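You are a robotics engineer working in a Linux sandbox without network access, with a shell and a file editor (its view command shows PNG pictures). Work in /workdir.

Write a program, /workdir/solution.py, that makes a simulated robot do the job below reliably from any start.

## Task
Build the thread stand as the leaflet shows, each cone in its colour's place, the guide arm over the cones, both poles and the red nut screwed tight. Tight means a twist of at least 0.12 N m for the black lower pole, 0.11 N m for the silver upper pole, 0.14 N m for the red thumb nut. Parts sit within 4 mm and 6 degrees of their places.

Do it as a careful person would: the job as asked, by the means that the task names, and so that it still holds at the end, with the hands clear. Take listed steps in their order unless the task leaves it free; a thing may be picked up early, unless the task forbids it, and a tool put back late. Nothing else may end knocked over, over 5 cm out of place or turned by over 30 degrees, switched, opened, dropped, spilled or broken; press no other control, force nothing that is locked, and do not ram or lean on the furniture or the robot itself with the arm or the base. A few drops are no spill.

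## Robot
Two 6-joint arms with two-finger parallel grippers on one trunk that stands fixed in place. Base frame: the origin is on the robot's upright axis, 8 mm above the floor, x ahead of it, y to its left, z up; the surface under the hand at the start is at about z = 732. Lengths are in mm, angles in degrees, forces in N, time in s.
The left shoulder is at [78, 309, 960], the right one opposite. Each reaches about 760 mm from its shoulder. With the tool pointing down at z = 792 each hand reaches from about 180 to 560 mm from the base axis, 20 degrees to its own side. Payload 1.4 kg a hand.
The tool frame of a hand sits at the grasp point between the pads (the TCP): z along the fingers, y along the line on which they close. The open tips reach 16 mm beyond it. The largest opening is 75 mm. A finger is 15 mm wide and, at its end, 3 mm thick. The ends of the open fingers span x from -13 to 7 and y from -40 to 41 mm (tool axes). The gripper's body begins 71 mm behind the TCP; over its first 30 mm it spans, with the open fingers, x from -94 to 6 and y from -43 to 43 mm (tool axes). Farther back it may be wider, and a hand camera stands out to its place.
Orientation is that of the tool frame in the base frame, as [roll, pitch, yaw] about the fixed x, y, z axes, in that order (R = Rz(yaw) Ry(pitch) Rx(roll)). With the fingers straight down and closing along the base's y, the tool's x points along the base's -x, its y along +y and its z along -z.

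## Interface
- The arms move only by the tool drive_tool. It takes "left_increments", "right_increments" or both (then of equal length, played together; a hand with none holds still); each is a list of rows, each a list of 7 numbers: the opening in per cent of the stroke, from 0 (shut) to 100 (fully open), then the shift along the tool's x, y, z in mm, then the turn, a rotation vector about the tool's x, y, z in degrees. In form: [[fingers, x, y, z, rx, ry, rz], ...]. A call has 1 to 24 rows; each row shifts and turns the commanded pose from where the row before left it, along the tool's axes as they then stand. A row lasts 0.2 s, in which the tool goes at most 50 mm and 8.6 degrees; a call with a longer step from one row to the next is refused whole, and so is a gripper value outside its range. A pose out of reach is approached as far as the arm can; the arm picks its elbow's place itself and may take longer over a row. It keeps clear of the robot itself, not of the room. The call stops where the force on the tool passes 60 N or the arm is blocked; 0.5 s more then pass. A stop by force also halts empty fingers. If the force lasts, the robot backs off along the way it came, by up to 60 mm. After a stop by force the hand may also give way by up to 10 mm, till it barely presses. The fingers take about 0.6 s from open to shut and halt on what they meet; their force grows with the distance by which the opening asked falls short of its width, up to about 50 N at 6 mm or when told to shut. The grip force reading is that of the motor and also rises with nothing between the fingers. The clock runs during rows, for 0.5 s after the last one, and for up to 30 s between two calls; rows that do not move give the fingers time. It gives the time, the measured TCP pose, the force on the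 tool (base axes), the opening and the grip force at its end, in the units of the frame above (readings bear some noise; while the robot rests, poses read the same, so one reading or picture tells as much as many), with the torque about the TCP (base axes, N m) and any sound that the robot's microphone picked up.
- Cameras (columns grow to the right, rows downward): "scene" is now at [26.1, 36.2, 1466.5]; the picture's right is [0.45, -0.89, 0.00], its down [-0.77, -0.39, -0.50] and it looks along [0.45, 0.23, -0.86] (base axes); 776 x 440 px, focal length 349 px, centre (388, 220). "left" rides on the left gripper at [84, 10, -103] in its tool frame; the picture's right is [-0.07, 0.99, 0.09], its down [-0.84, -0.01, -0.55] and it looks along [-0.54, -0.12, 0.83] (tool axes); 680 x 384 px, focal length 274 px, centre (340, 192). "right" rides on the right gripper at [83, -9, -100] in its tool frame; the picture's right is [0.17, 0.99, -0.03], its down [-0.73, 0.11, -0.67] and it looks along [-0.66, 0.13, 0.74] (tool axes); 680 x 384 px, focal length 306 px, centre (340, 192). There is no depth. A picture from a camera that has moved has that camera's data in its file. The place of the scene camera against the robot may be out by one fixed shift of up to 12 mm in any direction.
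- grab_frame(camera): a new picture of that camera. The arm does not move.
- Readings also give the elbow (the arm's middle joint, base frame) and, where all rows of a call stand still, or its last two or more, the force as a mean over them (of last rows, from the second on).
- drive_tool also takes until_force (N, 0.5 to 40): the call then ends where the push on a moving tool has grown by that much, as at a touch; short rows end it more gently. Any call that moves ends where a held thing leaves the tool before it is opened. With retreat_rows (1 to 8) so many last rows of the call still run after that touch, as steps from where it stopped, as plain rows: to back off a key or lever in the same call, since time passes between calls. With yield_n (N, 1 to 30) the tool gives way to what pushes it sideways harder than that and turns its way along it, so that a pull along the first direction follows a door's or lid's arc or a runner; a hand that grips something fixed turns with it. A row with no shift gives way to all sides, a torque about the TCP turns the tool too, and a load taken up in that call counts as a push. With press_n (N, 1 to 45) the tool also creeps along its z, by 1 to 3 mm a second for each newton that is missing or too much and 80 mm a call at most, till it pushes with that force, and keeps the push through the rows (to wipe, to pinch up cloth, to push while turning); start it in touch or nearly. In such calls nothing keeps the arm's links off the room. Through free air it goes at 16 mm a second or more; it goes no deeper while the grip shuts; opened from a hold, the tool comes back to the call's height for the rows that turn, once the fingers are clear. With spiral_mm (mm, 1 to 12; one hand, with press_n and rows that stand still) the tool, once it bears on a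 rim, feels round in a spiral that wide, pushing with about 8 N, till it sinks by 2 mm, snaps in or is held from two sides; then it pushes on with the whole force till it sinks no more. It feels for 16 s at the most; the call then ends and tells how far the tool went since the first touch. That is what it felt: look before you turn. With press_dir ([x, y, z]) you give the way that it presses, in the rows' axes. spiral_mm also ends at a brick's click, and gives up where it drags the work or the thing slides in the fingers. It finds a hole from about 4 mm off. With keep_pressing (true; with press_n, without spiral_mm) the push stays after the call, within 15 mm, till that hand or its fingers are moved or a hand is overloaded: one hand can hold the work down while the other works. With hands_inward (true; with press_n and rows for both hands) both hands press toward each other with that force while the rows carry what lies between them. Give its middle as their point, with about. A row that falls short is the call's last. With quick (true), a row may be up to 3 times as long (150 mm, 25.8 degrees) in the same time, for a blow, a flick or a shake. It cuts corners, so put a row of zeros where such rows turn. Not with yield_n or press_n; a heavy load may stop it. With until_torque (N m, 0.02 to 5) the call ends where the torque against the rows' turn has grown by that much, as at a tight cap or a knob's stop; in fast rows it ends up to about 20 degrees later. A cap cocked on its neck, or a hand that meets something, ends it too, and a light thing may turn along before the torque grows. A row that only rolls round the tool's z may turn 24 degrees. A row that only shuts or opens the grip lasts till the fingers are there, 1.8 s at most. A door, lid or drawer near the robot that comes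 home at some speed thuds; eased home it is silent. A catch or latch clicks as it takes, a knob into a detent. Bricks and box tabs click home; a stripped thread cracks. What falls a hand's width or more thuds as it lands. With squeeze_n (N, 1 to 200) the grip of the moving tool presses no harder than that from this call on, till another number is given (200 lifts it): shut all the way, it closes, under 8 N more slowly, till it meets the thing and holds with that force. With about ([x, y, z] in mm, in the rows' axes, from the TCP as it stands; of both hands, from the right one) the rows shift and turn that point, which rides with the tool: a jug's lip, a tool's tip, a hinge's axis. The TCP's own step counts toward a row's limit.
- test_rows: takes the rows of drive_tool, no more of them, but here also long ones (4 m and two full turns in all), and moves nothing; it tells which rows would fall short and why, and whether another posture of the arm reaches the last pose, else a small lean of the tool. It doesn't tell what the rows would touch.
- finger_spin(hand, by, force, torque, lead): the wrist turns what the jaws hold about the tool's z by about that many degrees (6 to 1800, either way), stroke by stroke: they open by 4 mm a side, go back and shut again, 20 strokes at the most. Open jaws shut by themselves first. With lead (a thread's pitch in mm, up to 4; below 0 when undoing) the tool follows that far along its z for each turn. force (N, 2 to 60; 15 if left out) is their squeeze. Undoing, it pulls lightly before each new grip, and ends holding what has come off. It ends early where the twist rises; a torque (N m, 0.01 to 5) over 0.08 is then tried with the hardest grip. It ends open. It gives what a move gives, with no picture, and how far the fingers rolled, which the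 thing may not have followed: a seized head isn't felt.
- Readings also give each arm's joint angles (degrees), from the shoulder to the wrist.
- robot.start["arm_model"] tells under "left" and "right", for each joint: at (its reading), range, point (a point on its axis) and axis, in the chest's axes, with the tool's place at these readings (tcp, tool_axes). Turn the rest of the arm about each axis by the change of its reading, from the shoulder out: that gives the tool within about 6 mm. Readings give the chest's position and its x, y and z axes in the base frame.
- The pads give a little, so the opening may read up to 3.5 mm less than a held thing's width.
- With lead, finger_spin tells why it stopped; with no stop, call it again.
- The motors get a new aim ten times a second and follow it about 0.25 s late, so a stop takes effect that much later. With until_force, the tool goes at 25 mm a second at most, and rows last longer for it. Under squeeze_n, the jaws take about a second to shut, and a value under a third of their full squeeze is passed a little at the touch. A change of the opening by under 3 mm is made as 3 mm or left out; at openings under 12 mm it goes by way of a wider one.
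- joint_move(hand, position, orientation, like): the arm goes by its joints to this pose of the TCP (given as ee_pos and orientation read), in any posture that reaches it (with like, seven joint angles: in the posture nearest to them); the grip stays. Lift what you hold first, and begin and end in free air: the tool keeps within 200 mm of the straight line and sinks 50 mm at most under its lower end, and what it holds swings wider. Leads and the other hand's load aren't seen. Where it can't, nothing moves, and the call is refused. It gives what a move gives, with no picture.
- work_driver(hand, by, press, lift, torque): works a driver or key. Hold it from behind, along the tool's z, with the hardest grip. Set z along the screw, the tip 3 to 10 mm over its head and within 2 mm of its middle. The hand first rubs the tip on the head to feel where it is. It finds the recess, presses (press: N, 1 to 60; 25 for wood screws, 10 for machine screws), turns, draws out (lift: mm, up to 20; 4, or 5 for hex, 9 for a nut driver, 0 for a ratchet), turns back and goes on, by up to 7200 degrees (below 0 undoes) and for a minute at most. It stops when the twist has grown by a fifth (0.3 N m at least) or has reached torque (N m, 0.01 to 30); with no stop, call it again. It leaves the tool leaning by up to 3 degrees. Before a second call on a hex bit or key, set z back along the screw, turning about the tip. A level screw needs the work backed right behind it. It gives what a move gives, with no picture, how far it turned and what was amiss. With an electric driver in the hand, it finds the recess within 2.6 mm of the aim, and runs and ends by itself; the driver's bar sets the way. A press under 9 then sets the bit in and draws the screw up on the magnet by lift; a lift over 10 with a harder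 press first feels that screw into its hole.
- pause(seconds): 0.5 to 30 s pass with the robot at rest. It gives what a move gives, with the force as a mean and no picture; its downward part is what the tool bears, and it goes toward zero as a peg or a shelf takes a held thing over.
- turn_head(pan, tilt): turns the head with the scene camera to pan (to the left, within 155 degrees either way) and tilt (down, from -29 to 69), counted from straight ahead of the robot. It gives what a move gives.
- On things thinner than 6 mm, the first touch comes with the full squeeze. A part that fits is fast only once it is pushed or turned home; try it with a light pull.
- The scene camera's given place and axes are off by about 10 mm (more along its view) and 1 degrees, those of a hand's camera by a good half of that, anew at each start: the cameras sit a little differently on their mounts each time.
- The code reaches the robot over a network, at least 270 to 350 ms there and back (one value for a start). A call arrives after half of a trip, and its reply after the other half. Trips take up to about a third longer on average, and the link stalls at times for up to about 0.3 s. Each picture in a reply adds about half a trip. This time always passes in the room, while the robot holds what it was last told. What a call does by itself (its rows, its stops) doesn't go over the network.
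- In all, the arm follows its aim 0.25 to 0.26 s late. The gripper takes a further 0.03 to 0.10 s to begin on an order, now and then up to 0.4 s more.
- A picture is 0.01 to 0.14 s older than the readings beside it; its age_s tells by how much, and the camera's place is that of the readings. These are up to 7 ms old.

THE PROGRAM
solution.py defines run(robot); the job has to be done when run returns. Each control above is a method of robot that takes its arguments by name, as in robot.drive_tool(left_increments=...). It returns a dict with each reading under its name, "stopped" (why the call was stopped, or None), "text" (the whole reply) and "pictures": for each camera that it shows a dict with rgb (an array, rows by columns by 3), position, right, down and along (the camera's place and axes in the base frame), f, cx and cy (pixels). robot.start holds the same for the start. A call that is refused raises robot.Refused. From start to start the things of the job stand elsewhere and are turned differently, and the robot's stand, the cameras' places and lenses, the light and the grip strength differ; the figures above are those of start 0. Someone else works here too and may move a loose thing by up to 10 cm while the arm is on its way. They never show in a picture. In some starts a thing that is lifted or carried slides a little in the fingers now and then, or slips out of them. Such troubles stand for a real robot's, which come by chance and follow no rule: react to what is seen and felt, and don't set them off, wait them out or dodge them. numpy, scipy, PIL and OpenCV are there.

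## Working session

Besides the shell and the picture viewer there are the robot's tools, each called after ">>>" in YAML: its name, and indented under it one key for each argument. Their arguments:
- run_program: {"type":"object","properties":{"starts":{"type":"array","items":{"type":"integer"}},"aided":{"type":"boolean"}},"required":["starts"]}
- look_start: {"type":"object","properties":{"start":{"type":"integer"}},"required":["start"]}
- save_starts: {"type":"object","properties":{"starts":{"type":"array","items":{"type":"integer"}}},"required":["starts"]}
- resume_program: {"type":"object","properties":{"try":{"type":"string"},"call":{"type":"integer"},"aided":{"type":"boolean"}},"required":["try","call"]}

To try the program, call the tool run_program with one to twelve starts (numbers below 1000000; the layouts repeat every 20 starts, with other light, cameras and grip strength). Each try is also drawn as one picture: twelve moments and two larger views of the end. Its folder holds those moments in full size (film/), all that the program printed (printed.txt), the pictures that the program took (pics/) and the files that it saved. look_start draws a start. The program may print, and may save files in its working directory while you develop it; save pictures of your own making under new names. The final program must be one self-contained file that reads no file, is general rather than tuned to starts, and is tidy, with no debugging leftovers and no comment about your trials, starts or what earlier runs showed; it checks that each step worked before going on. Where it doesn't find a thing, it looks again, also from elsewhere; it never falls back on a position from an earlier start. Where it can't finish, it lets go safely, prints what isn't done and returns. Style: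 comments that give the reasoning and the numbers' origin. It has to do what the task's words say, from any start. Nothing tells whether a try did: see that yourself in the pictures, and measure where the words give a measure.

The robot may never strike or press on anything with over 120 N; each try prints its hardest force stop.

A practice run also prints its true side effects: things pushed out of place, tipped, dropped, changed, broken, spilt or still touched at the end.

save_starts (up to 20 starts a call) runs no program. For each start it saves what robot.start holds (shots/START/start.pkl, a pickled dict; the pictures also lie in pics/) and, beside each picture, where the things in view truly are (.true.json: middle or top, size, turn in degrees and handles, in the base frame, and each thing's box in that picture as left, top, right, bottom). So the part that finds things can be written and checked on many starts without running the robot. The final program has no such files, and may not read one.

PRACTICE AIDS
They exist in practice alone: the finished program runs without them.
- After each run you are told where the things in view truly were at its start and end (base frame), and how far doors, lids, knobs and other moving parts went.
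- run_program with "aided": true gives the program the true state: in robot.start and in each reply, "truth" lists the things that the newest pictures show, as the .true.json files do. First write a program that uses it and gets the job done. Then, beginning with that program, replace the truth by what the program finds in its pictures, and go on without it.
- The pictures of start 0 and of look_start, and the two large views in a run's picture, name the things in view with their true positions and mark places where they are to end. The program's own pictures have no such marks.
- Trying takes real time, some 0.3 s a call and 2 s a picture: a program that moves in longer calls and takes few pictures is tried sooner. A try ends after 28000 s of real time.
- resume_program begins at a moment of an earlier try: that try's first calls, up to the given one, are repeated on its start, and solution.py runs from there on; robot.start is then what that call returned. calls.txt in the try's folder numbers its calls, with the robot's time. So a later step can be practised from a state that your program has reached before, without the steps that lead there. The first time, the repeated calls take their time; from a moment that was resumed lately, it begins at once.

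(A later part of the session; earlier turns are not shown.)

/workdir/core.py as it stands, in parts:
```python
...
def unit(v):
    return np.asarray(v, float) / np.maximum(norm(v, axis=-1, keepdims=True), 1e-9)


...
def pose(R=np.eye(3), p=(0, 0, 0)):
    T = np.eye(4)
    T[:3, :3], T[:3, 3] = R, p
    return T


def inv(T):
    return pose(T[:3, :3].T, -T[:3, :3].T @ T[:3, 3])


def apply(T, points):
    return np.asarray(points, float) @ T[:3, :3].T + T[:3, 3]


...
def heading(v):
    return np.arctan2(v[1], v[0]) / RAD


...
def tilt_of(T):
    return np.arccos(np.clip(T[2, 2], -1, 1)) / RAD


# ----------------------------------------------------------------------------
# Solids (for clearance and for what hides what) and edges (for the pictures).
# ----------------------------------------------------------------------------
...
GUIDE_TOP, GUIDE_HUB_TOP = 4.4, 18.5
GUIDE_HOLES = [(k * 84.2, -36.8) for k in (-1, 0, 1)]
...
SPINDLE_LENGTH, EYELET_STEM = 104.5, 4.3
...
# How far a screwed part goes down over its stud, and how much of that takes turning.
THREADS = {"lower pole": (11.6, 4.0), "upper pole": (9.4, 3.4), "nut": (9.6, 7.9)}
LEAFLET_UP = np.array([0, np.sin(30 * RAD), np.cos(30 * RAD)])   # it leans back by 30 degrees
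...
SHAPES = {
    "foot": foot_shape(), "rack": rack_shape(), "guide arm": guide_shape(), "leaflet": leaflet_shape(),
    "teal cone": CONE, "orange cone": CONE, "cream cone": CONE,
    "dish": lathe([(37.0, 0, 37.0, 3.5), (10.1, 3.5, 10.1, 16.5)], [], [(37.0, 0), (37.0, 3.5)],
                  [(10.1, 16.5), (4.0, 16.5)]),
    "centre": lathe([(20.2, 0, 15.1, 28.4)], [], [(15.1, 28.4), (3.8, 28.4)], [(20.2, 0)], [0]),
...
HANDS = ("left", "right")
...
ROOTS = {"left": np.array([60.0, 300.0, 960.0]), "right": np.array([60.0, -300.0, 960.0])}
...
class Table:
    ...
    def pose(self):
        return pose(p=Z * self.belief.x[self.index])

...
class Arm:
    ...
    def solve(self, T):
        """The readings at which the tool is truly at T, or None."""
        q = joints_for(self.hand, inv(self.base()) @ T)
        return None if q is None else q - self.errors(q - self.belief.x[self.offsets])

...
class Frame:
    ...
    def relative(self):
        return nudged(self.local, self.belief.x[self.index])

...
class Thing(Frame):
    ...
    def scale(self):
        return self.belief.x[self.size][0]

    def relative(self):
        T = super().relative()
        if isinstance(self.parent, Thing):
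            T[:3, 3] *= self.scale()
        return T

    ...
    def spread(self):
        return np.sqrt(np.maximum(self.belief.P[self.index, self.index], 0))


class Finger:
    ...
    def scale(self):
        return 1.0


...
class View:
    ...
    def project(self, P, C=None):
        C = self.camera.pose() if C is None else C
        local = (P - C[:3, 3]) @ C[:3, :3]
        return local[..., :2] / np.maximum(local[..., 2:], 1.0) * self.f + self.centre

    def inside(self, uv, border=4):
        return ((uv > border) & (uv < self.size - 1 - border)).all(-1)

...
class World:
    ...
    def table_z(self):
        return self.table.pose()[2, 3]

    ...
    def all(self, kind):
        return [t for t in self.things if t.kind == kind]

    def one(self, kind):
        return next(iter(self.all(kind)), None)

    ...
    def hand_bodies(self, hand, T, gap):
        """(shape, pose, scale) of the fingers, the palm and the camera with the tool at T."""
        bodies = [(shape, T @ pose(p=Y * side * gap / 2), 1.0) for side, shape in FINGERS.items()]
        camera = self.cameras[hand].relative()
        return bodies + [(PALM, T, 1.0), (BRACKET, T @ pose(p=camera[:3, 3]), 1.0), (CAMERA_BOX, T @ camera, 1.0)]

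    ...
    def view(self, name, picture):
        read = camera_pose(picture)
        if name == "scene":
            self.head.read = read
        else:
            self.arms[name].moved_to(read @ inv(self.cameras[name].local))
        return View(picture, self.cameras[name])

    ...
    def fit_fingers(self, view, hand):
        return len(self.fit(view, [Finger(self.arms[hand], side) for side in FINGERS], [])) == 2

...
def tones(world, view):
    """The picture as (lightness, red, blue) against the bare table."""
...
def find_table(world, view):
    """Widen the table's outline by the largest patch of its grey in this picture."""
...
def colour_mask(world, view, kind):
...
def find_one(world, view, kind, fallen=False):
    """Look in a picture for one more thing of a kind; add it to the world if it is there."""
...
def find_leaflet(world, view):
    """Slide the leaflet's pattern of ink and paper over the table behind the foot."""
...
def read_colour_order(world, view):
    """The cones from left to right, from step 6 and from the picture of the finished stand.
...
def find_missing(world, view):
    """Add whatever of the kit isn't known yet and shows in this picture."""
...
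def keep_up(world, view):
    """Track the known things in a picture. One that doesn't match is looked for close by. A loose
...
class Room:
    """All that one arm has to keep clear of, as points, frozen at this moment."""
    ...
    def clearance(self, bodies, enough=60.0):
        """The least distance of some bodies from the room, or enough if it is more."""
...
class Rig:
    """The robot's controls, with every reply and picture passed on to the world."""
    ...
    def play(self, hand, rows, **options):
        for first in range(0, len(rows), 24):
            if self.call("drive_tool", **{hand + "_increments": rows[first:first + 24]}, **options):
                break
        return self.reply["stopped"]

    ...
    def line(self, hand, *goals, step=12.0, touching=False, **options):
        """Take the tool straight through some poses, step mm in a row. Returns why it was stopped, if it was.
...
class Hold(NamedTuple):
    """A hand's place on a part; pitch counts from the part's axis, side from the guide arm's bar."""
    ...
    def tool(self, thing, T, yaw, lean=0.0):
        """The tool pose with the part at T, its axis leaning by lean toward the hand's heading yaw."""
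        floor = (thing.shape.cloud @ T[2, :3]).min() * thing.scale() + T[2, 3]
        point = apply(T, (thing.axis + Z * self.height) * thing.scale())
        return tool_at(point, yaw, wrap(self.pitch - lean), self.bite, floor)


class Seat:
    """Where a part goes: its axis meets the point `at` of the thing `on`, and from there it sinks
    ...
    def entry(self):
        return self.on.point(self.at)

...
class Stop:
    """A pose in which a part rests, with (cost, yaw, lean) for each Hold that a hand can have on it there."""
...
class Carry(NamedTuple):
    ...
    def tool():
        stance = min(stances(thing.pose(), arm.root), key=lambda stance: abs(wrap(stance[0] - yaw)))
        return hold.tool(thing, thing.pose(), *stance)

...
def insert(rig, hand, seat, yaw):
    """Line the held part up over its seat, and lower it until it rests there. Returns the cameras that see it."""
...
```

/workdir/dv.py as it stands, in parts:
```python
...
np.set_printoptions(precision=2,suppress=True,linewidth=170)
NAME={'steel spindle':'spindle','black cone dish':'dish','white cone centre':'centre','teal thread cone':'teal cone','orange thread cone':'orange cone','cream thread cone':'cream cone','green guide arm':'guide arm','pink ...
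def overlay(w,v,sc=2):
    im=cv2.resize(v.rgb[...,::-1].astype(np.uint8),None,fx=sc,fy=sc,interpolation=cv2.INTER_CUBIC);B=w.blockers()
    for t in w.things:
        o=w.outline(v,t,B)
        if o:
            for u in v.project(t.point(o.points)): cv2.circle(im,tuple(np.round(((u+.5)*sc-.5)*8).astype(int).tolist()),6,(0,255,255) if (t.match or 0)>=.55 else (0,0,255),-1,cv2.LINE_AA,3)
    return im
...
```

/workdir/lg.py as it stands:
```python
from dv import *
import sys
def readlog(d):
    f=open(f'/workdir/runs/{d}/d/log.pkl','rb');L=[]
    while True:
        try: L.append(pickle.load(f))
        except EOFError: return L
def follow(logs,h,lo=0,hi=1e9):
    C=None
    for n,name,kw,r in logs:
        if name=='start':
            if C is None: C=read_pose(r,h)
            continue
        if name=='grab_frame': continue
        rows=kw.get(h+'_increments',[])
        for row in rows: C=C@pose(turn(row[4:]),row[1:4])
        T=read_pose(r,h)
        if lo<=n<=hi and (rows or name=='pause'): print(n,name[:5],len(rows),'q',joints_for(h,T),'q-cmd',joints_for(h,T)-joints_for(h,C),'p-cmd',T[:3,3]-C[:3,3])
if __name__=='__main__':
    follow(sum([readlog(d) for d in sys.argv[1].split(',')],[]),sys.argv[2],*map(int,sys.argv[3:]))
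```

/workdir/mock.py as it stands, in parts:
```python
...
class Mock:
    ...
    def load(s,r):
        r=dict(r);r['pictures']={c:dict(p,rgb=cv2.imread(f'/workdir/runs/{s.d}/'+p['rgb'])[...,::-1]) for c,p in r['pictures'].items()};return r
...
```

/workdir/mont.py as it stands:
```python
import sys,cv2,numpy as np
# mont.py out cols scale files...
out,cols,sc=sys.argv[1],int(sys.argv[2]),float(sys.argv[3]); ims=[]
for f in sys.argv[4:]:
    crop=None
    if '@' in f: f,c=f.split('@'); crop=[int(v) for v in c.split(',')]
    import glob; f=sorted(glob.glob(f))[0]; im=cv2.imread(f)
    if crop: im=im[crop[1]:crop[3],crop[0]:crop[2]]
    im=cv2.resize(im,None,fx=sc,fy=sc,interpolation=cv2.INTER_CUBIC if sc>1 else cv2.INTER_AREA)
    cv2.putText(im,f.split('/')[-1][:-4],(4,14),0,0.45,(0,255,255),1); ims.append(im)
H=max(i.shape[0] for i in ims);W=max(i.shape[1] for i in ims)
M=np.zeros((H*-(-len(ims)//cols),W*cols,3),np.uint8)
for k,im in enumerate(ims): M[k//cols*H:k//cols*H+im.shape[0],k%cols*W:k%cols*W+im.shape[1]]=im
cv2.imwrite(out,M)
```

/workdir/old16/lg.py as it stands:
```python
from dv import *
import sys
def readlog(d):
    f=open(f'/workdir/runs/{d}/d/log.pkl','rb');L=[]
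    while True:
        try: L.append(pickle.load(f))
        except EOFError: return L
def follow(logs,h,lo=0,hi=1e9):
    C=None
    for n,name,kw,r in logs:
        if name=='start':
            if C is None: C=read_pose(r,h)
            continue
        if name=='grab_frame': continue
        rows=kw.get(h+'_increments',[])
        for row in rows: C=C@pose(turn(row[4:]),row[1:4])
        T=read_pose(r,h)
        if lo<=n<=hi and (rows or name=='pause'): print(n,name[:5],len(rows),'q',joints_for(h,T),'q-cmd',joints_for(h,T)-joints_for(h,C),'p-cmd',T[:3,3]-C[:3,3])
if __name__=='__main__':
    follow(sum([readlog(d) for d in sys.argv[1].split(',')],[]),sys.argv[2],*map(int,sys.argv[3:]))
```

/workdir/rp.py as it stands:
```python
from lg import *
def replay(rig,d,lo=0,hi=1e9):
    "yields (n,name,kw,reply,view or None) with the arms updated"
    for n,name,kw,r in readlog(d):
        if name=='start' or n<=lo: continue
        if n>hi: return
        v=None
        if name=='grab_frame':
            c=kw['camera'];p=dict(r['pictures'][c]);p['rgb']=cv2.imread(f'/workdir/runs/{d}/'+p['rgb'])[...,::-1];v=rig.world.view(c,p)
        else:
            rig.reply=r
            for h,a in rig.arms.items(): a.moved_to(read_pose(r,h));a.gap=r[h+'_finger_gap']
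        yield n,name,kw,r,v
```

```bash
cd /workdir; cat > sv.py <<'E'
"""re-run the survey's perception on logged pictures with the present code"""
from rp import *
import core
def resurvey(d,hi=50,cb=None):
    L=readlog(d);s=dict(L[0][3]);s['pictures']={c:dict(p,rgb=cv2.imread(f'/workdir/runs/{d}/'+p['rgb'])[...,::-1]) for c,p in s['pictures'].items()}
    class R: start=s
    rig=Rig(R);w=rig.world
    v=w.view('scene',s['pictures']['scene']);find_table(w,v)
    if find_one(w,v,'foot'): find_leaflet(w,v)
    matched={'left':0,'right':0};fing={'left':0,'right':0};heads=0
    for n,name,kw,r,v in replay(rig,d,0,hi):
        if v is None: continue
        c=kw['camera']
        if c=='scene':
            heads+=1
            if heads>3: w.unseen_height=0
            else: find_table(w,v)
            v.found=keep_up(w,v);find_missing(w,v)
        elif w.unseen_height:
            if fing[c]==0 and L[n+1][1]=='drive_tool' and len(L[n+1][2].get(c+'_increments',[]))==1: w.fit_fingers(v,c);fing[c]=1;continue
            if fing[c]==1: w.fit_fingers(v,c);fing[c]=2
            v.found=keep_up(w,v);matched[c]+=len(v.found)>1
            if matched[c]>2: find_missing(w,v)
        else:
            v.found=keep_up(w,v)
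            if v.found: find_missing(w,v)
        if cb: cb(n,c,w,v,r)
    return rig
if __name__=='__main__':
    def cb(n,c,w,v,r):
        k=w.one('rack')
        print(n,c[0],len(v.found),*[f"{t.kind[:5]} {apply(inv(k.pose()),t.pose()[:3,3]).round()} {t.match and round(t.match,2)}" for t in w.things if t.kind in ('lower pole','upper pole','nut') and k])
        cv2.imwrite(f'/tmp/v{d[-3:]}_{n}.jpg',overlay(w,v))
    for d in sys.argv[1:]: print(d);resurvey(d,cb=cb)
E
python3 sv.py 017_start109 017_start114
```

```text
017_start109
4 s 1
6 s 15 nut [-218.  104.   -0.] 1.0
8 s 18 nut [ 76. -61.  -0.] 1.0 lower [-978.  540.   -0.] 0.75 upper [-1. 42. 20.] 0.68
12 l 6 nut [ 76. -61.  -0.] None lower [-975.  546.    0.] None upper [-1. 41. 20.] None
14 l 5 nut [ 76. -61.  -0.] None lower [-976.  546.    0.] None upper [-1. 42. 20.] None
16 l 4 nut [ 76. -61.  -0.] None lower [-976.  546.    0.] None upper [-1. 42. 20.] None
18 l 8 nut [ 77. -61.  -0.] None lower [-979.  550.   -0.] None upper [-0. 42. 20.] None
20 l 7 nut [ 77. -61.   0.] None lower [-981.  551.    0.] None upper [-0. 42. 20.] 0.77
22 l 3 nut [ 78. -61.   0.] None lower [-982.  550.    0.] None upper [-0. 42. 20.] 0.32
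24 l 4 nut [ 78. -61.   0.] None lower [-982.  550.    0.] None upper [-0. 42. 20.] None
31 r 11 nut [ 78. -61.  -0.] None lower [-982.  551.   -0.] None upper [-0. 42. 20.] None
33 r 11 nut [ 78. -61.  -0.] None lower [-983.  551.   -0.] None upper [-0. 42. 20.] None
35 r 11 nut [ 78. -61.  -0.] None lower [-983.  550.   -0.] None upper [-0. 42. 20.] 0.23
37 r 13 nut [ 78. -61.  -0.] None lower [-983.  550.   -0.] None upper [-31.  67.  20.] 0.99
39 r 2 nut [ 78. -61.  -0.] None lower [-984.  551.   -0.] None upper [-31.  67.  20.] None
41 r 7 nut [ 78. -61.  -0.] None lower [-984.  551.   -0.] None upper [-31.  67.  20.] None
43 r 10 nut [ 78. -61.  -0.] None lower [-984.  551.   -0.] 0.31 upper [-31.  67.  20.] None
47 s 19 nut [ 78. -61.  -0.] None lower [-984.  550.   -0.] 0.29 upper [-31.  67.  20.] 0.92
49 l 0 nut [ 78. -61.  -0.] None lower [-984.  550.   -0.] None upper [-31.  67.  20.] None
50 s 19 nut [ 78. -61.  -0.] None upper [-31.  67.  20.] 0.92
017_start114
4 s 1 lower [-1083.  -155.    -0.] 0.62 nut [ 55. -49.  21.] 1.0 upper [ 1. 71. 21.] 0.8
6 s 19 lower [-1083.  -155.    -0.] None nut [ 55. -49.  21.] 1.0 upper [13. 65. 21.] 1.0
8 s 19 lower [-1082.  -155.    -0.] None nut [ 55. -49.  21.] 1.0 upper [13. 65. 21.] 0.85
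12 l 7 lower [-1082.  -155.    -0.] None nut [ 55. -49.  21.] None upper [13. 65. 21.] None
14 l 6 lower [-1083.  -155.    -0.] None nut [ 55. -49.  21.] None upper [13. 65. 21.] None
16 l 6 lower [-1082.  -155.    -0.] None nut [ 55. -49.  21.] None upper [13. 65. 21.] None
18 l 11 lower [-1083.  -155.    -0.] None nut [ 55. -49.  21.] None upper [13. 65. 21.] 0.25
20 l 10 lower [-1086.  -155.     0.] None nut [ 55. -49.  21.] 0.91 upper [13. 66. 21.] 0.38
22 l 4 lower [-1086.  -156.     0.] None nut [ 55. -49.  21.] None upper [13. 66. 21.] None
24 l 5 lower [-1085.  -155.     0.] None nut [ 55. -49.  21.] None upper [13. 66. 21.] None
30 r 11 lower [-1085.  -155.     0.] None nut [ 55. -49.  21.] None upper [13. 66. 21.] None
32 r 10 lower [-1085.  -155.     0.] 0.14 nut [ 55. -49.  21.] None upper [13. 65. 21.] None
34 r 15 lower [-1084.  -155.     0.] None nut [ 55. -49.  21.] None upper [13. 65. 21.] 0.42
36 r 12 lower [-1085.  -156.     0.] None nut [ 55. -49.  21.] None upper [13. 65. 21.] 0.73
38 r 6 lower [-1085.  -156.     0.] None nut [ 55. -49.  21.] None upper [13. 65. 21.] None
40 r 6 lower [-1085.  -156.     0.] None nut [ 55. -49.  21.] None upper [13. 65. 21.] None
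42 r 9 lower [-1085.  -156.     0.] 0.19 nut [ 55. -49.  21.] None upper [13. 65. 21.] None
47 s 20 lower [-1085.  -156.     0.] 0.18 nut [ 55. -49.  21.] 1.0 upper [13. 65. 21.] 0.88
49 l 2 lower [-1085.  -156.     0.] None nut [ 55. -49.  21.] None upper [13. 65. 21.] None
50 s 19 nut [ 55. -49.  21.] 1.0 upper [13. 65. 21.] 0.85
```

```bash
cd /workdir; cat > /tmp/p.py <<'E'
import sys; sys.path.insert(0,'/workdir')
from sv import *
def cb(n,c,w,v,r):
    if n in (8,35,37,50):
        m=colour_mask(w,v,'lower pole');im=v.rgb[...,::-1].astype(np.uint8).copy();im[m]=(255,0,255);cv2.imwrite(f'/tmp/k{n}.png',im)
        P=np.array([[505,-280,z] for z in range(770,870,15)],float)+[0,0,3];uv=np.round(v.project(P)).astype(int)
        if v.inside(uv).all(): print(n,[tones(w,v)[y,x-4:x+5][tones(w,v)[y,x-4:x+5,0].argmin()] for x,y in uv[::2]])
resurvey('017_start109',cb=cb)
def cb(n,c,w,v,r):
    l=w.one('leaflet');print(n,c,len(v.found),'z %.1f'%w.table_z(),l.pose()[:3,3],'%.1f %.3f %.1f'%(heading(l.pose()[:3,0]),l.scale(),tilt_of(l.pose())),l.spread(),read_colour_order(w,v) and 1);cv2.imwrite(f'/tmp/v_{n}.jpg',overlay(w,v))
resurvey('017_start116',60,cb=cb)
E
python3 /tmp/p.py;  python3 mont.py /tmp/m.jpg 2 1 /tmp/k35.png /tmp/k50.png; ls runs/017_start116/d/o00[456]*
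```

```text
8 [array([-2.03,  0.33, -0.2 ], dtype=float32), array([-1.93,  0.31, -0.21], dtype=float32), array([-1.94,  0.29, -0.29], dtype=float32), array([-0.57,  0.01,  0.02], dtype=float32)]
37 [array([-1.96,  0.21, -0.07], dtype=float32), array([-1.83,  0.15, -0.04], dtype=float32), array([-1.79,  0.12,  0.06], dtype=float32), array([-1.5 ,  0.09,  0.08], dtype=float32)]
50 [array([-2.02,  0.38, -0.3 ], dtype=float32), array([-1.93,  0.35, -0.28], dtype=float32), array([-1.82,  0.26, -0.1 ], dtype=float32), array([-1.62,  0.13, -0.01], dtype=float32)]
4 scene 1 z 732.6 [632.55 217.14 732.47] -98.3 0.934 0.9 [2.57 2.09 1.96 0.3  0.39 0.41] None
6 scene 14 z 733.1 [632.18 215.97 732.92] -98.3 0.930 1.0 [2.48 2.   1.96 0.29 0.37 0.4 ] 1
8 scene 19 z 733.3 [632.36 216.24 733.07] -98.2 0.929 1.1 [2.45 1.91 1.96 0.28 0.37 0.39] None
12 left 6 z 734.9 [632.79 216.05 734.75] -98.2 0.929 1.1 [2.4  1.89 1.96 0.28 0.37 0.38] None
14 left 7 z 734.3 [632.85 216.   734.08] -98.2 0.929 1.1 [2.38 1.87 1.96 0.28 0.37 0.38] None
16 left 8 z 733.5 [632.47 215.46 733.28] -98.3 0.927 1.1 [2.36 1.85 1.96 0.28 0.37 0.38] None
18 left 9 z 734.7 [632.23 215.04 734.45] -98.3 0.926 1.1 [2.35 1.82 1.96 0.28 0.37 0.38] None
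20 left 8 z 735.6 [631.89 214.57 735.27] -98.3 0.925 1.1 [2.33 1.78 1.96 0.28 0.37 0.38] None
22 left 7 z 735.6 [631.82 214.47 735.31] -98.3 0.924 1.1 [2.32 1.74 1.96 0.28 0.37 0.38] None
24 left 2 z 735.6 [631.82 214.46 735.32] -98.3 0.924 1.1 [2.31 1.74 1.96 0.28 0.37 0.38] 1
31 right 11 z 735.2 [631.79 214.42 734.87] -98.3 0.924 1.1 [2.31 1.73 1.96 0.28 0.37 0.38] None
33 right 8 z 735.2 [631.87 214.35 734.87] -98.3 0.924 1.1 [2.31 1.73 1.96 0.28 0.37 0.38] None
35 right 16 z 736.1 [632.07 214.39 735.82] -98.3 0.925 1.1 [2.31 1.73 1.96 0.28 0.37 0.38] None
37 right 10 z 736.5 [632.05 214.24 736.24] -98.3 0.925 1.1 [2.3  1.72 1.96 0.28 0.37 0.38] None
39 right 3 z 736.5 [632.06 214.25 736.21] -98.3 0.925 1.1 [2.3  1.71 1.96 0.28 0.37 0.38] None
41 right 7 z 737.4 [631.86 213.99 737.04] -98.3 0.924 1.1 [2.3  1.7  1.96 0.28 0.37 0.38] None
43 right 11 z 737.2 [632.   214.14 736.92] -98.3 0.924 1.1 [2.3  1.7  1.96 0.28 0.37 0.38] None
47 scene 20 z 737.2 [631.98 214.14 736.9 ] -98.3 0.924 1.1 [2.29 1.7  1.96 0.28 0.37 0.38] None
49 left 2 z 737.2 [631.97 214.14 736.91] -98.3 0.924 1.1 [2.29 1.7  1.96 0.28 0.37 0.38] None
51 left 1 z 737.2 [631.97 214.15 736.89] -98.3 0.924 1.1 [2.29 1.7  1.96 0.28 0.37 0.38] None
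53 left 4 z 737.2 [631.89 214.06 736.92] -98.3 0.924 1.1 [2.29 1.7  1.96 0.28 0.37 0.38] None
56 right 5 z 737.6 [631.86 214.04 737.29] -98.3 0.924 1.1 [2.29 1.69 1.96 0.28 0.37 0.38] 1
58 right 5 z 737.7 [631.84 214.04 737.42] -98.3 0.924 1.1 [2.29 1.69 1.96 0.28 0.37 0.38] None
60 right 5 z 737.9 [631.82 214.01 737.55] -98.3 0.924 1.1 [2.29 1.69 1.96 0.28 0.37 0.38] 1
runs/017_start116/d/o0041.jpg
runs/017_start116/d/o0043.jpg
runs/017_start116/d/o0047.jpg
runs/017_start116/d/o0049.jpg
runs/017_start116/d/o0051.jpg
runs/017_start116/d/o0053.jpg
runs/017_start116/d/o0056.jpg
runs/017_start116/d/o0058.jpg
runs/017_start116/d/o0060.jpg
runs/017_start116/d/o0064.jpg
```

View /tmp/m.jpg

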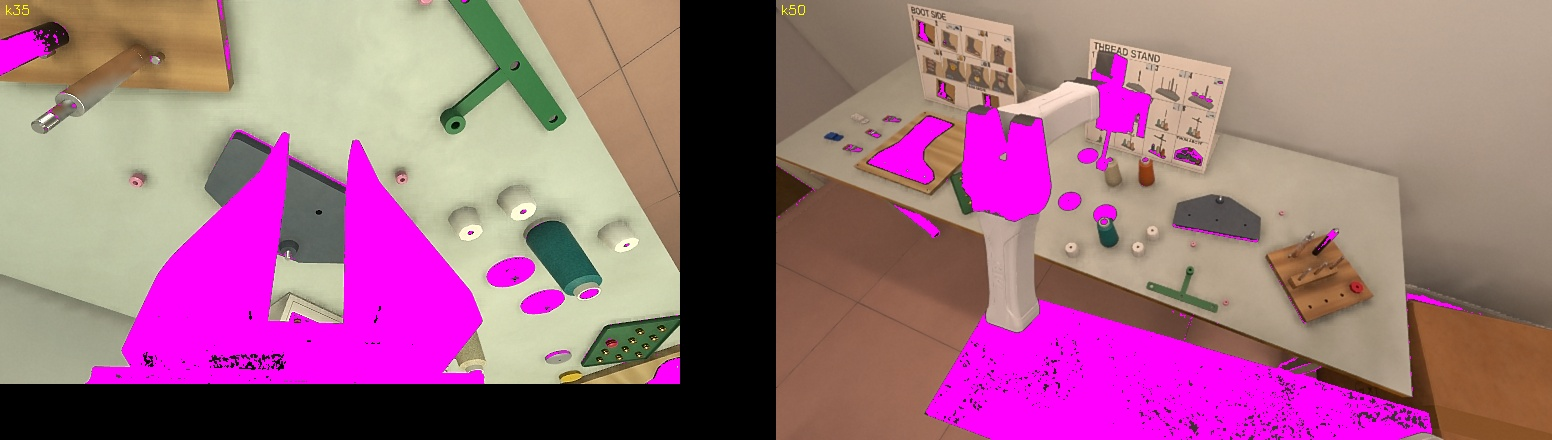

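```bash
cd /workdir; cat > /tmp/p.py <<'E'
import sys; sys.path.insert(0,'/workdir')
from dv import *
for d in sorted(glob.glob('runs/01[67]*')):
    f=sorted(glob.glob(d+'/d/ck_*.pkl'),key=lambda f:int(f.split('_')[-1][:-4]))[0];n,rig,res=pickle.load(open(f,'rb'));w=rig.world;l=w.one('leaflet');ft=w.one('foot')
    print(d[-3:],n,'%.3f %.3f'%(l.scale(),ft.scale()),apply(inv(ft.pose()),l.pose()[:3,3]).round(),round(heading(l.pose()[:3,0])),round(tilt_of(l.pose()),1),ft.pose()[:2,3].round(),round(heading(ft.pose()[:3,0])))
E
python3 /tmp/p.py; python3 mont.py /tmp/m.jpg 2 0.6 runs/017_start116/d/o0049.jpg runs/017_start116/d/o0056.jpg runs/017_start116/d/o0004.jpg runs/017_start110/d/o0004.jpg
```

```text
101 48 0.938 0.979 [-300.   97.    0.] -84 1.0 [535. 173.] -94
102 48 0.906 0.996 [-234.  157.   -0.] -94 0.2 [503. 203.] -91
103 50 0.987 0.994 [-86. 239.  -0.] -85 0.1 [608. 180.] -39
104 28 0.999 1.000 [-232.  214.    0.] -96 0.2 [502.  43.] -76
105 49 0.987 1.003 [-314.  109.   -2.] -98 0.0 [546.   3.] -104
106 49 0.988 0.977 [-264.  127.   -1.] -97 0.2 [518. 150.] -98
107 49 0.993 1.021 [-18. 247.  -0.] -94 0.1 [537. 156.] -51
108 47 0.953 0.999 [-279.  217.    0.] -95 0.3 [506. 119.] -90
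109 49 1.011 0.980 [-288.  187.    1.] -95 0.1 [564.   9.] -86
110 49 0.984 0.978 [-208.  221.   -1.] -94 0.1 [537. 195.] -64
111 49 0.900 0.995 [-196.  145.   -2.] -87 0.4 [490. 127.] -90
112 49 0.942 1.024 [-318.  189.   -1.] -97 0.2 [530. 120.] -97
113 52 0.900 1.037 [-389.  -38.   -0.] -86 0.1 [582. 172.] -119
114 49 1.004 1.022 [-113.  256.   -1.] -91 0.2 [619. 146.] -46
115 51 0.998 1.023 [-340.  -27.   -0.] -87 0.1 [615. 102.] -111
116 64 0.924 0.987 [-255.  105.   -0.] -98 1.1 [514. -35.] -93
117 52 0.956 1.007 [-173.  184.   -0.] -90 0.2 [576. 199.] -90
118 48 0.921 0.989 [-236.  240.   -1.] -91 0.1 [465.  15.] -79
```

View /tmp/m.jpg

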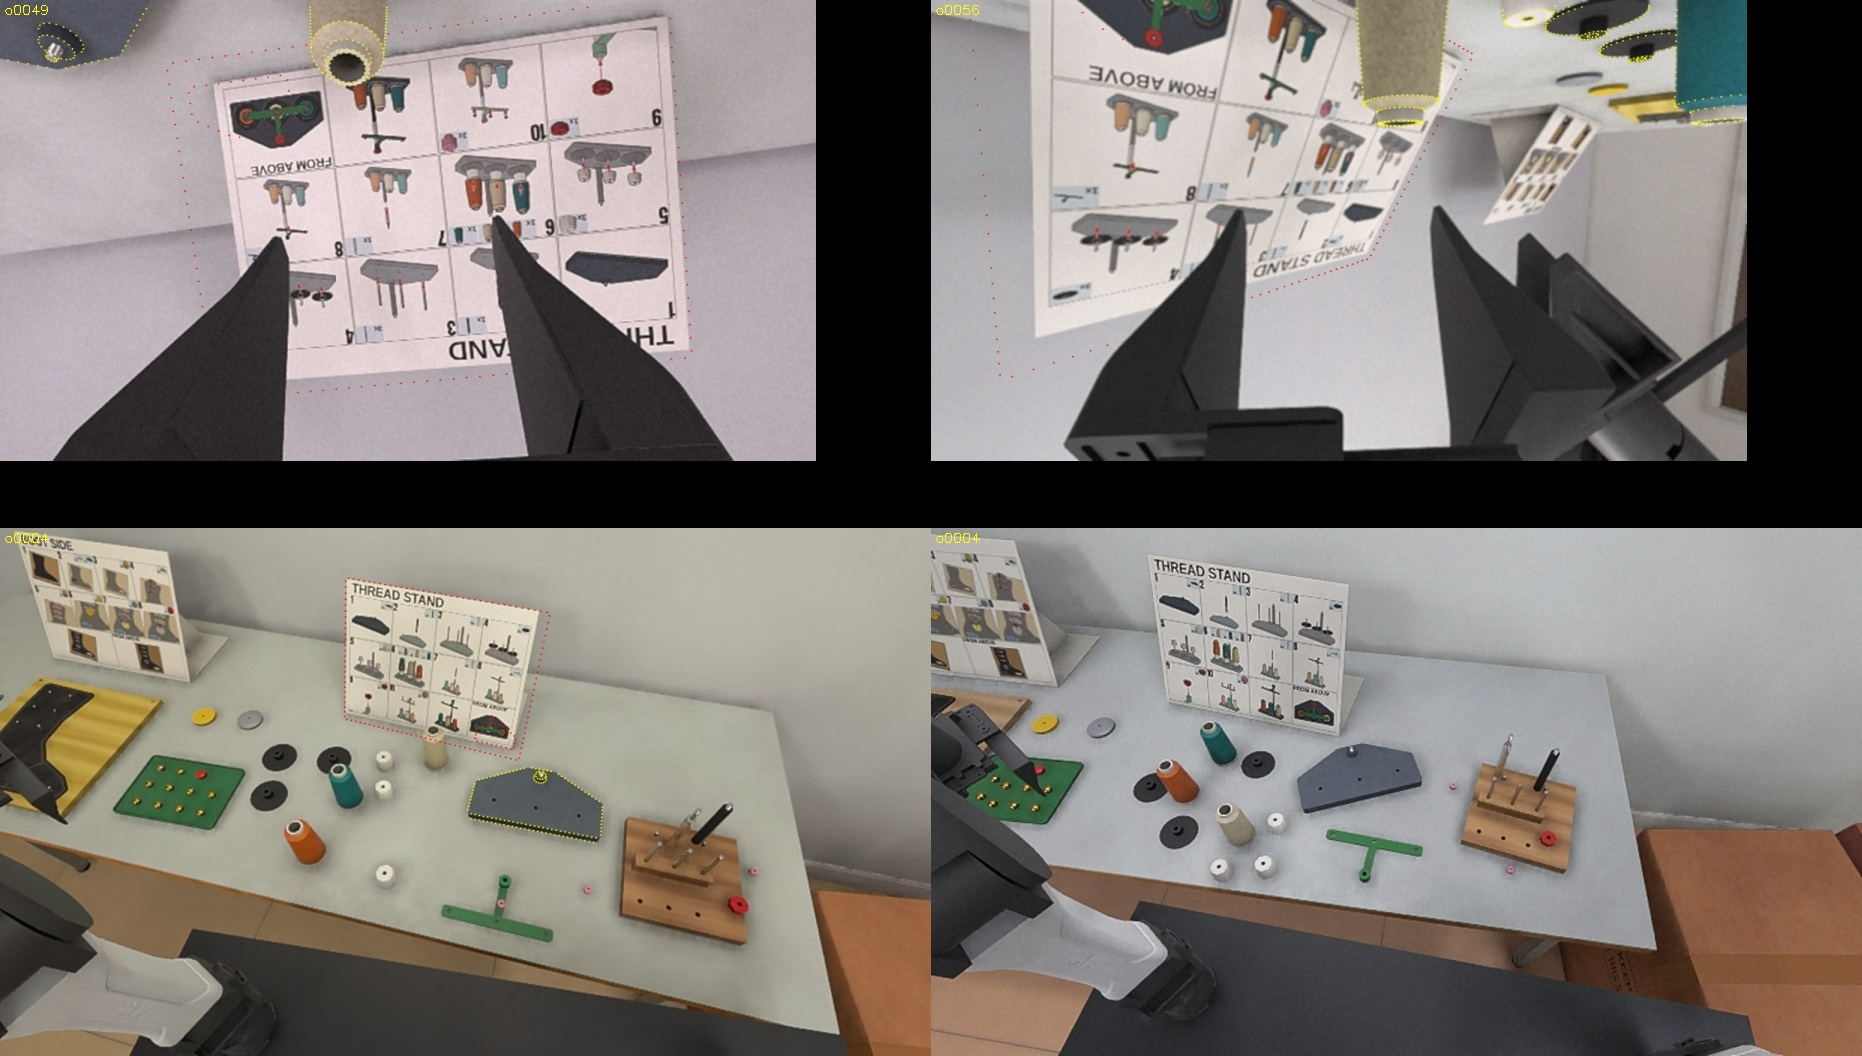

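```bash
cd /workdir; cat > ckl.py <<'E'
import sys; sys.path.insert(0,'/workdir')
from dv import *
def cks(d): return sorted(glob.glob(f'/workdir/runs/{d}/d/ck_*.pkl'),key=lambda f:int(f.split('_')[-1][:-4]))
def ck(d,i):
    n,rig,res=pickle.load(open(cks(d)[i],'rb'))
    for t in rig.world.things: t.shape=SHAPES[t.kind]
    rig.world.__dict__.setdefault('missed',{})
    return rig,rig.world,res
E
cat > /tmp/p.py <<'E'
from ckl import *
rig,w,res=ck('017_start113',-1)
for t in w.all('eyelet'):
    if not t.built:
        s=Stop(w,t,t.pose(),30);print(t.pose()[:3,3],len(s.ways),[(h[0][0],h.height,h.pitch,round(v[0])) for h,v in s.ways.items()][:12])
t=w.all('eyelet')[[t.pose()[0,3]>660 for t in w.all('eyelet')].index(True)]
g=w.one('guide arm')
for at in GUIDE_HOLES:
    seat=Seat("eyelet", g, (*at, GUIDE_TOP), EYELET_STEM);s=Stop(w,t,seat.pose(t,seat.free),22);print(seat.entry(),[(h[0][0],h.height,h.pitch,round(v[0])) for h,v in s.ways.items() if h.height<10])
for hand in HANDS:
  room=Room(w,hand,[t],True)
  for p in (42,45,47,48,50,52,54,57):
    T=Hold(hand,9.5,0,p).tool(t,t.pose(),heading(t.pose()[:3,3]-ROOTS[hand]));q=w.arms[hand].solve(T)
    print(hand,p,q,[round(room.clearance([b]),1) for b in w.hand_bodies(hand,T,32)])
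E
PYTHONPATH=. python3 /tmp/p.py
```

```text
Traceback (most recent call last):
  File "/tmp/p.py", line 1, in <module>
    from ckl import *
  File "/workdir/ckl.py", line 2, in <module>
    from dv import *
  File "/workdir/dv.py", line 2, in <module>
    from core import *
  File "/workdir/core.py", line 5, in <module>
    import cv2
ModuleNotFoundError: No module named 'cv2'
```

```bash
cd /workdir; cp /tmp/p.py p.py; python3 p.py
```

```text
[690.     3.86 742.31] 0 []
[710.93 158.72 742.33] 0 []
[ 614.94  260.8  1002.49] [('l', 9.5, 36, 54), ('l', 9.5, 42, 31), ('l', 9.5, 45, 32), ('l', 9.5, 47, 30), ('l', 9.5, 48, 30), ('l', 9.5, 50, 31), ('l', 9.5, 52, 31), ('l', 9.5, 54, 29), ('l', 9.5, 57, 26), ('l', 9.5, 60, 29), ('l', 9.5, 66, 20), ('l', 9.5, 72, 19), ('l', 9.5, 78, 12), ('l', 9.5, 84, 12)]
[ 566.    189.44 1002.52] [('l', 9.5, 30, 51), ('l', 9.5, 36, 32), ('l', 9.5, 42, 30), ('l', 9.5, 45, 31), ('l', 9.5, 47, 31), ('l', 9.5, 48, 31), ('l', 9.5, 50, 33), ('l', 9.5, 52, 35), ('l', 9.5, 54, 34), ('l', 9.5, 57, 31), ('l', 9.5, 60, 31), ('l', 9.5, 66, 28), ('l', 9.5, 72, 22), ('l', 9.5, 78, 17), ('l', 9.5, 84, 13), ('r', 9.5, 72, 29), ('r', 9.5, 78, 24), ('r', 9.5, 84, 40)]
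[ 517.05  118.08 1002.56] [('l', 9.5, 30, 33), ('l', 9.5, 36, 22), ('l', 9.5, 42, 21), ('l', 9.5, 45, 23), ('l', 9.5, 47, 24), ('l', 9.5, 48, 25), ('l', 9.5, 50, 24), ('l', 9.5, 52, 25), ('l', 9.5, 54, 27), ('l', 9.5, 57, 27), ('l', 9.5, 60, 25), ('l', 9.5, 66, 23), ('l', 9.5, 72, 22), ('l', 9.5, 78, 17), ('l', 9.5, 84, 13), ('r', 9.5, 52, 36), ('r', 9.5, 54, 27), ('r', 9.5, 57, 23), ('r', 9.5, 60, 23), ('r', 9.5, 66, 20), ('r', 9.5, 72, 15), ('r', 9.5, 78, 11), ('r', 9.5, 84, 13)]
left 42 None [np.float64(8.5), np.float64(8.5), np.float64(43.5), np.float64(18.0), np.float64(10.0)]
left 45 None [np.float64(8.6), np.float64(8.6), np.float64(40.6), np.float64(13.2), np.float64(3.5)]
left 47 [-25.92  82.38  28.9   21.29   0.23   0.66] [np.float64(8.6), np.float64(8.6), np.float64(39.6), np.float64(10.1), np.float64(-1.3)]
left 48 [-25.92  80.21  33.97  17.4    0.25   0.66] [np.float64(8.7), np.float64(8.7), np.float64(39.6), np.float64(8.6), np.float64(-3.9)]
left 50 [-25.94  77.25  41.33  10.99   0.3    0.67] [np.float64(8.8), np.float64(8.8), np.float64(38.0), np.float64(5.9), np.float64(-9.0)]
left 52 [-25.95  75.19  46.95   5.43   0.35   0.69] [np.float64(8.9), np.float64(8.9), np.float64(35.8), np.float64(2.6), np.float64(-11.5)]
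left 54 [-25.96  73.66  51.58   0.33   0.39   0.7 ] [np.float64(9.0), np.float64(9.0), np.float64(33.6), np.float64(1.7), np.float64(-10.8)]
left 57 [-25.98  72.03  57.33  -6.79   0.46   0.73] [np.float64(9.2), np.float64(9.2), np.float64(30.7), np.float64(-4.6), np.float64(-10.0)]
right 42 None [np.float64(8.5), np.float64(8.5), np.float64(58.7), np.float64(18.7), np.float64(9.1)]
right 45 None [np.float64(8.6), np.float64(8.6), np.float64(56.2), np.float64(13.5), np.float64(2.9)]
right 47 None [np.float64(8.6), np.float64(8.6), np.float64(54.5), np.float64(10.0), np.float64(-1.3)]
right 48 None [np.float64(8.7), np.float64(8.7), np.float64(53.6), np.float64(8.3), np.float64(-3.6)]
right 50 None [np.float64(8.8), np.float64(8.8), np.float64(51.8), np.float64(5.2), np.float64(-8.1)]
right 52 [26.44 85.3  26.38 19.07 -1.02 -5.06] [np.float64(8.9), np.float64(8.9), np.float64(49.4), np.float64(1.2), np.float64(-11.7)]
right 54 [26.44 81.39 35.82 11.54 -1.04 -5.06] [np.float64(9.0), np.float64(9.0), np.float64(46.5), np.float64(-1.8), np.float64(-11.3)]
right 57 [26.45 78.21 44.63  2.9  -1.07 -5.04] [np.float64(9.2), np.float64(9.2), np.float64(42.0), np.float64(-7.2), np.float64(-5.6)]
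```

```bash
cd /workdir; cat > p.py <<'E'
from ckl import *
from rp import *
out=[]
for d in ('017_start113','017_start110','017_start112'):
    rig,w,res=ck(d,-1);best=[]
    for n,name,kw,r,v in replay(rig,d,50,1150):
        if v is None or kw['camera']=='scene': continue
        o=OTHER[kw['camera']];C=w.cameras[o].pose();E=v.camera.pose();p=apply(inv(E),C[:3,3]);uv=v.project(C[:3,3])
        if p[2]>50 and v.inside(uv,45): best.append((norm(p),n,v.rgb.copy(),uv,[v.project(apply(T,s.solids[0].corners)) for s,T,_ in w.hand_bodies(o,w.arms[o].pose(),10)[3:]],unit(apply(inv(C),E[:3,3])),p[2]/v.f))
    best.sort(key=lambda b:b[0]);used=[]
    for dist,n,rgb,uv,cs,e,mm in best:
        if any(e@u>0.9 for u in used): continue
        used.append(e);k=8*mm;M=np.array([[k,0,250-k*uv[0]],[0,k,250-k*uv[1]]]);im=cv2.warpAffine(np.clip(rgb[...,::-1]*1.5,0,255).astype(np.uint8),M,(500,500),flags=cv2.INTER_CUBIC)
        for c in cs:
            c=(c-uv)*k+250
            for i in range(8):
                for j in (1,2,4):
                    if i<i^j: cv2.line(im,tuple(c[i].astype(int).tolist()),tuple(c[i^j].astype(int).tolist()),(0,255,255),1)
        cv2.circle(im,(250,250),3,(0,0,255),-1);out.append(im);print(d,n,round(dist),e)
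        if len(used)==2: break
    print([w.cameras[h].relative()[:3,3] for h in HANDS],[w.cameras[h].local[:3,3] for h in HANDS])
out+=[out[0]*0]*(6-len(out));cv2.imwrite('/tmp/m.jpg',np.vstack([np.hstack(out[:3]),np.hstack(out[3:6])]))
E
python3 p.py
```

```text
017_start113 232 223 [-0.99 -0.11 -0.06]
017_start113 316 285 [ 0.95 -0.02  0.32]
[array([ 80.7 ,   7.64, -99.52]), array([  83.93,  -17.95, -106.59])] [array([  78.96,   12.49, -104.2 ]), array([  80.63,  -14.08, -100.86])]
017_start110 207 243 [-0.99 -0.1   0.14]
017_start110 779 248 [-0.93 -0.2  -0.32]
[array([ 81.47,  11.41, -98.43]), array([  83.63,   -4.49, -101.99])] [array([  83.69,   10.41, -100.26]), array([ 84.06,  -5.11, -99.83])]
017_start112 193 278 [-0.94  0.05  0.34]
017_start112 66 326 [0.86 0.2  0.47]
[array([  76.16,   11.77, -104.95]), array([ 79.78,  -8.9 , -99.18])] [array([  83.09,   13.42, -102.  ]), array([  77.  ,  -13.09, -101.23])]
```

View /tmp/m.jpg

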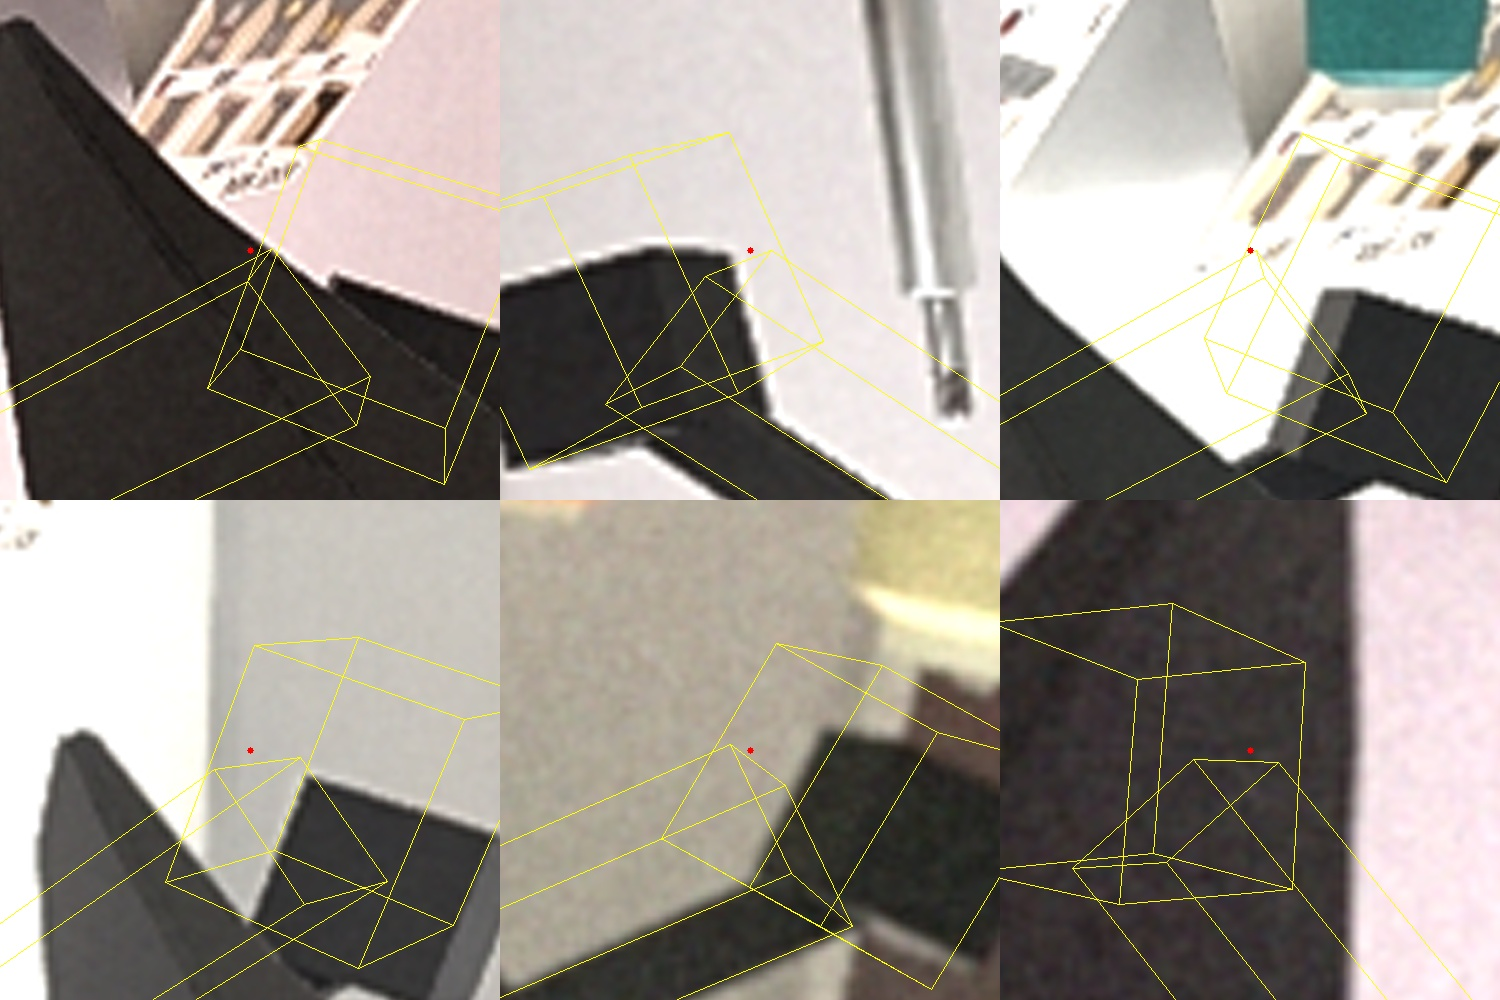

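```bash
cd /workdir; cat > p.py <<'E'
from ckl import *
from rp import *
from scipy.optimize import least_squares
for d in ('017_start113','017_start110','017_start112','017_start111','017_start118','017_start115','017_start117','016_start103','016_start105','016_start106'):
    rig,w,res=ck(d,-1)
    G=np.stack(np.meshgrid(np.arange(-30,31,1.5),np.arange(-25,40,1.5),np.arange(-55,10,1.5),indexing='ij'),-1).reshape(-1,3)
    bright={h:np.zeros(len(G)) for h in HANDS};cnt={h:0 for h in HANDS};last={}
    for n,name,kw,r,v in replay(rig,d,0,1150):
        if v is None: continue
        for o in HANDS:
            if o==kw['camera']: continue
            C=w.cameras[o].pose();E=v.camera.pose();p=apply(inv(E),C[:3,3]);uv=v.project(C[:3,3])
            e=unit(apply(inv(C),E[:3,3]))
            if p[2]>50 and norm(p)<600 and v.inside(uv,45) and e@last.get(o,e*0)<0.99:
                last[o]=e;U=np.clip(np.round(v.project(apply(C,G))).astype(int),0,v.size-1);g=v.rgb.mean(2)
                bright[o]+=g[U[:,1],U[:,0]]>0.62*np.percentile(g,75);cnt[o]+=1
    for h in HANDS:
        P=G[bright[h]<2];M=w.cameras[h].relative();Q=apply(M,P);dd=np.array([np.sin(55*RAD),0,np.cos(55*RAD)])
        B=P[P[:,1]<8]
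        if len(B): print(d[-3:],h[0],cnt[h],'cam',M[:3,3].round(),'read',w.cameras[h].local[:3,3].round(),'low %.1f rel %.1f relread %.1f'%((Q@dd).max(),(Q@dd).max()-M[:3,3]@dd,(Q@dd).max()-w.cameras[h].local[:3,3]@dd),B.min(0),B.max(0))
E
python3 p.py
```

```text
113 l 21 cam [  81.    8. -100.] read [  79.   12. -104.] low 14.0 rel 5.0 relread 9.1 [-24.   -5.5 -35.5] [30.   6.5 -7. ]
113 r 2 cam [  84.  -18. -107.] read [  81.  -14. -101.] low 33.2 rel 25.6 relread 25.0 [-30. -25. -49.] [30.   6.5  9.5]
110 l 21 cam [ 81.  11. -98.] read [  84.   10. -100.] low 12.4 rel 2.1 relread 1.3 [-22.5  -2.5 -43. ] [30.   6.5 -8.5]
110 r 3 cam [  84.   -4. -102.] read [  84.   -5. -100.] low 36.1 rel 26.1 relread 24.5 [-30.  -25.  -29.5] [10.5  6.5  9.5]
112 l 19 cam [  76.   12. -105.] read [  83.   13. -102.] low 14.2 rel 12.0 relread 4.7 [-30.  -14.5 -52. ] [30.   6.5  3.5]
112 r 2 cam [ 80.  -9. -99.] read [  77.  -13. -101.] low 40.3 rel 31.9 relread 35.3 [-30. -25. -55.] [30.   6.5  9.5]
111 l 24 cam [  88.    4. -101.] read [  87.    9. -101.] low 15.0 rel 1.2 relread 2.1 [-10.5  -2.5 -34. ] [30.   6.5 -2.5]
111 r 10 cam [ 76.  -7. -91.] read [  83.   -8. -101.] low 11.7 rel 1.5 relread 1.2 [-25.5  -1.  -44.5] [ 12.    6.5 -13. ]
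118 l 18 cam [  98.   13. -111.] read [  88.    7. -103.] low 14.1 rel -2.0 relread 1.6 [-12.   2. -10.] [19.5  6.5  9.5]
118 r 10 cam [ 77.  -1. -95.] read [  82.   -2. -102.] low 13.1 rel 4.6 relread 4.0 [-30.  -7. -43.] [19.5  6.5 -5.5]
115 l 17 cam [  87.    7. -103.] read [  84.    7. -101.] low 29.0 rel 16.5 relread 18.4 [-12.  -17.5 -46. ] [30.   6.5 -2.5]
115 r 3 cam [  76.   -8. -101.] read [  81.   -5. -100.] low 30.1 rel 25.8 relread 20.7 [-30. -25. -55.] [30.   6.5  9.5]
117 l 16 cam [  73.   10. -100.] read [  78.   10. -102.] low 16.9 rel 14.4 relread 12.1 [-30.  -14.5 -55. ] [30.   6.5 -5.5]
117 r 0 cam [  75.   -7. -101.] read [  81.  -10. -100.] low 29.5 rel 26.2 relread 20.4 [-30. -25. -55.] [30.   6.5  9.5]
103 l 14 cam [  72.    9. -100.] read [  82.    9. -100.] low 12.2 rel 10.5 relread 1.9 [-30. -10. -40.] [30.   6.5 -4. ]
103 r 1 cam [ 80. -11. -98.] read [  84.   -3. -100.] low 35.8 rel 26.8 relread 24.3 [-30. -25. -55.] [30.   6.5  9.5]
105 l 10 cam [  84.   19. -105.] read [  86.   13. -103.] low 34.3 rel 25.2 relread 23.3 [-27.  -25.  -23.5] [30.   6.5  8. ]
105 r 9 cam [ 75.  -9. -99.] read [  83.   -9. -100.] low 13.4 rel 9.0 relread 3.1 [-27.   -8.5 -40. ] [21.   6.5 -7. ]
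106 l 16 cam [ 83.   5. -97.] read [ 84.   6. -99.] low 15.3 rel 3.3 relread 3.3 [-15.   -2.5 -44.5] [30.   6.5 -4. ]
106 r 5 cam [ 76. -11. -91.] read [  86.  -10. -104.] low 15.1 rel 5.5 relread 4.5 [-30.  -4. -55.] [28.5  6.5 -4. ]
```

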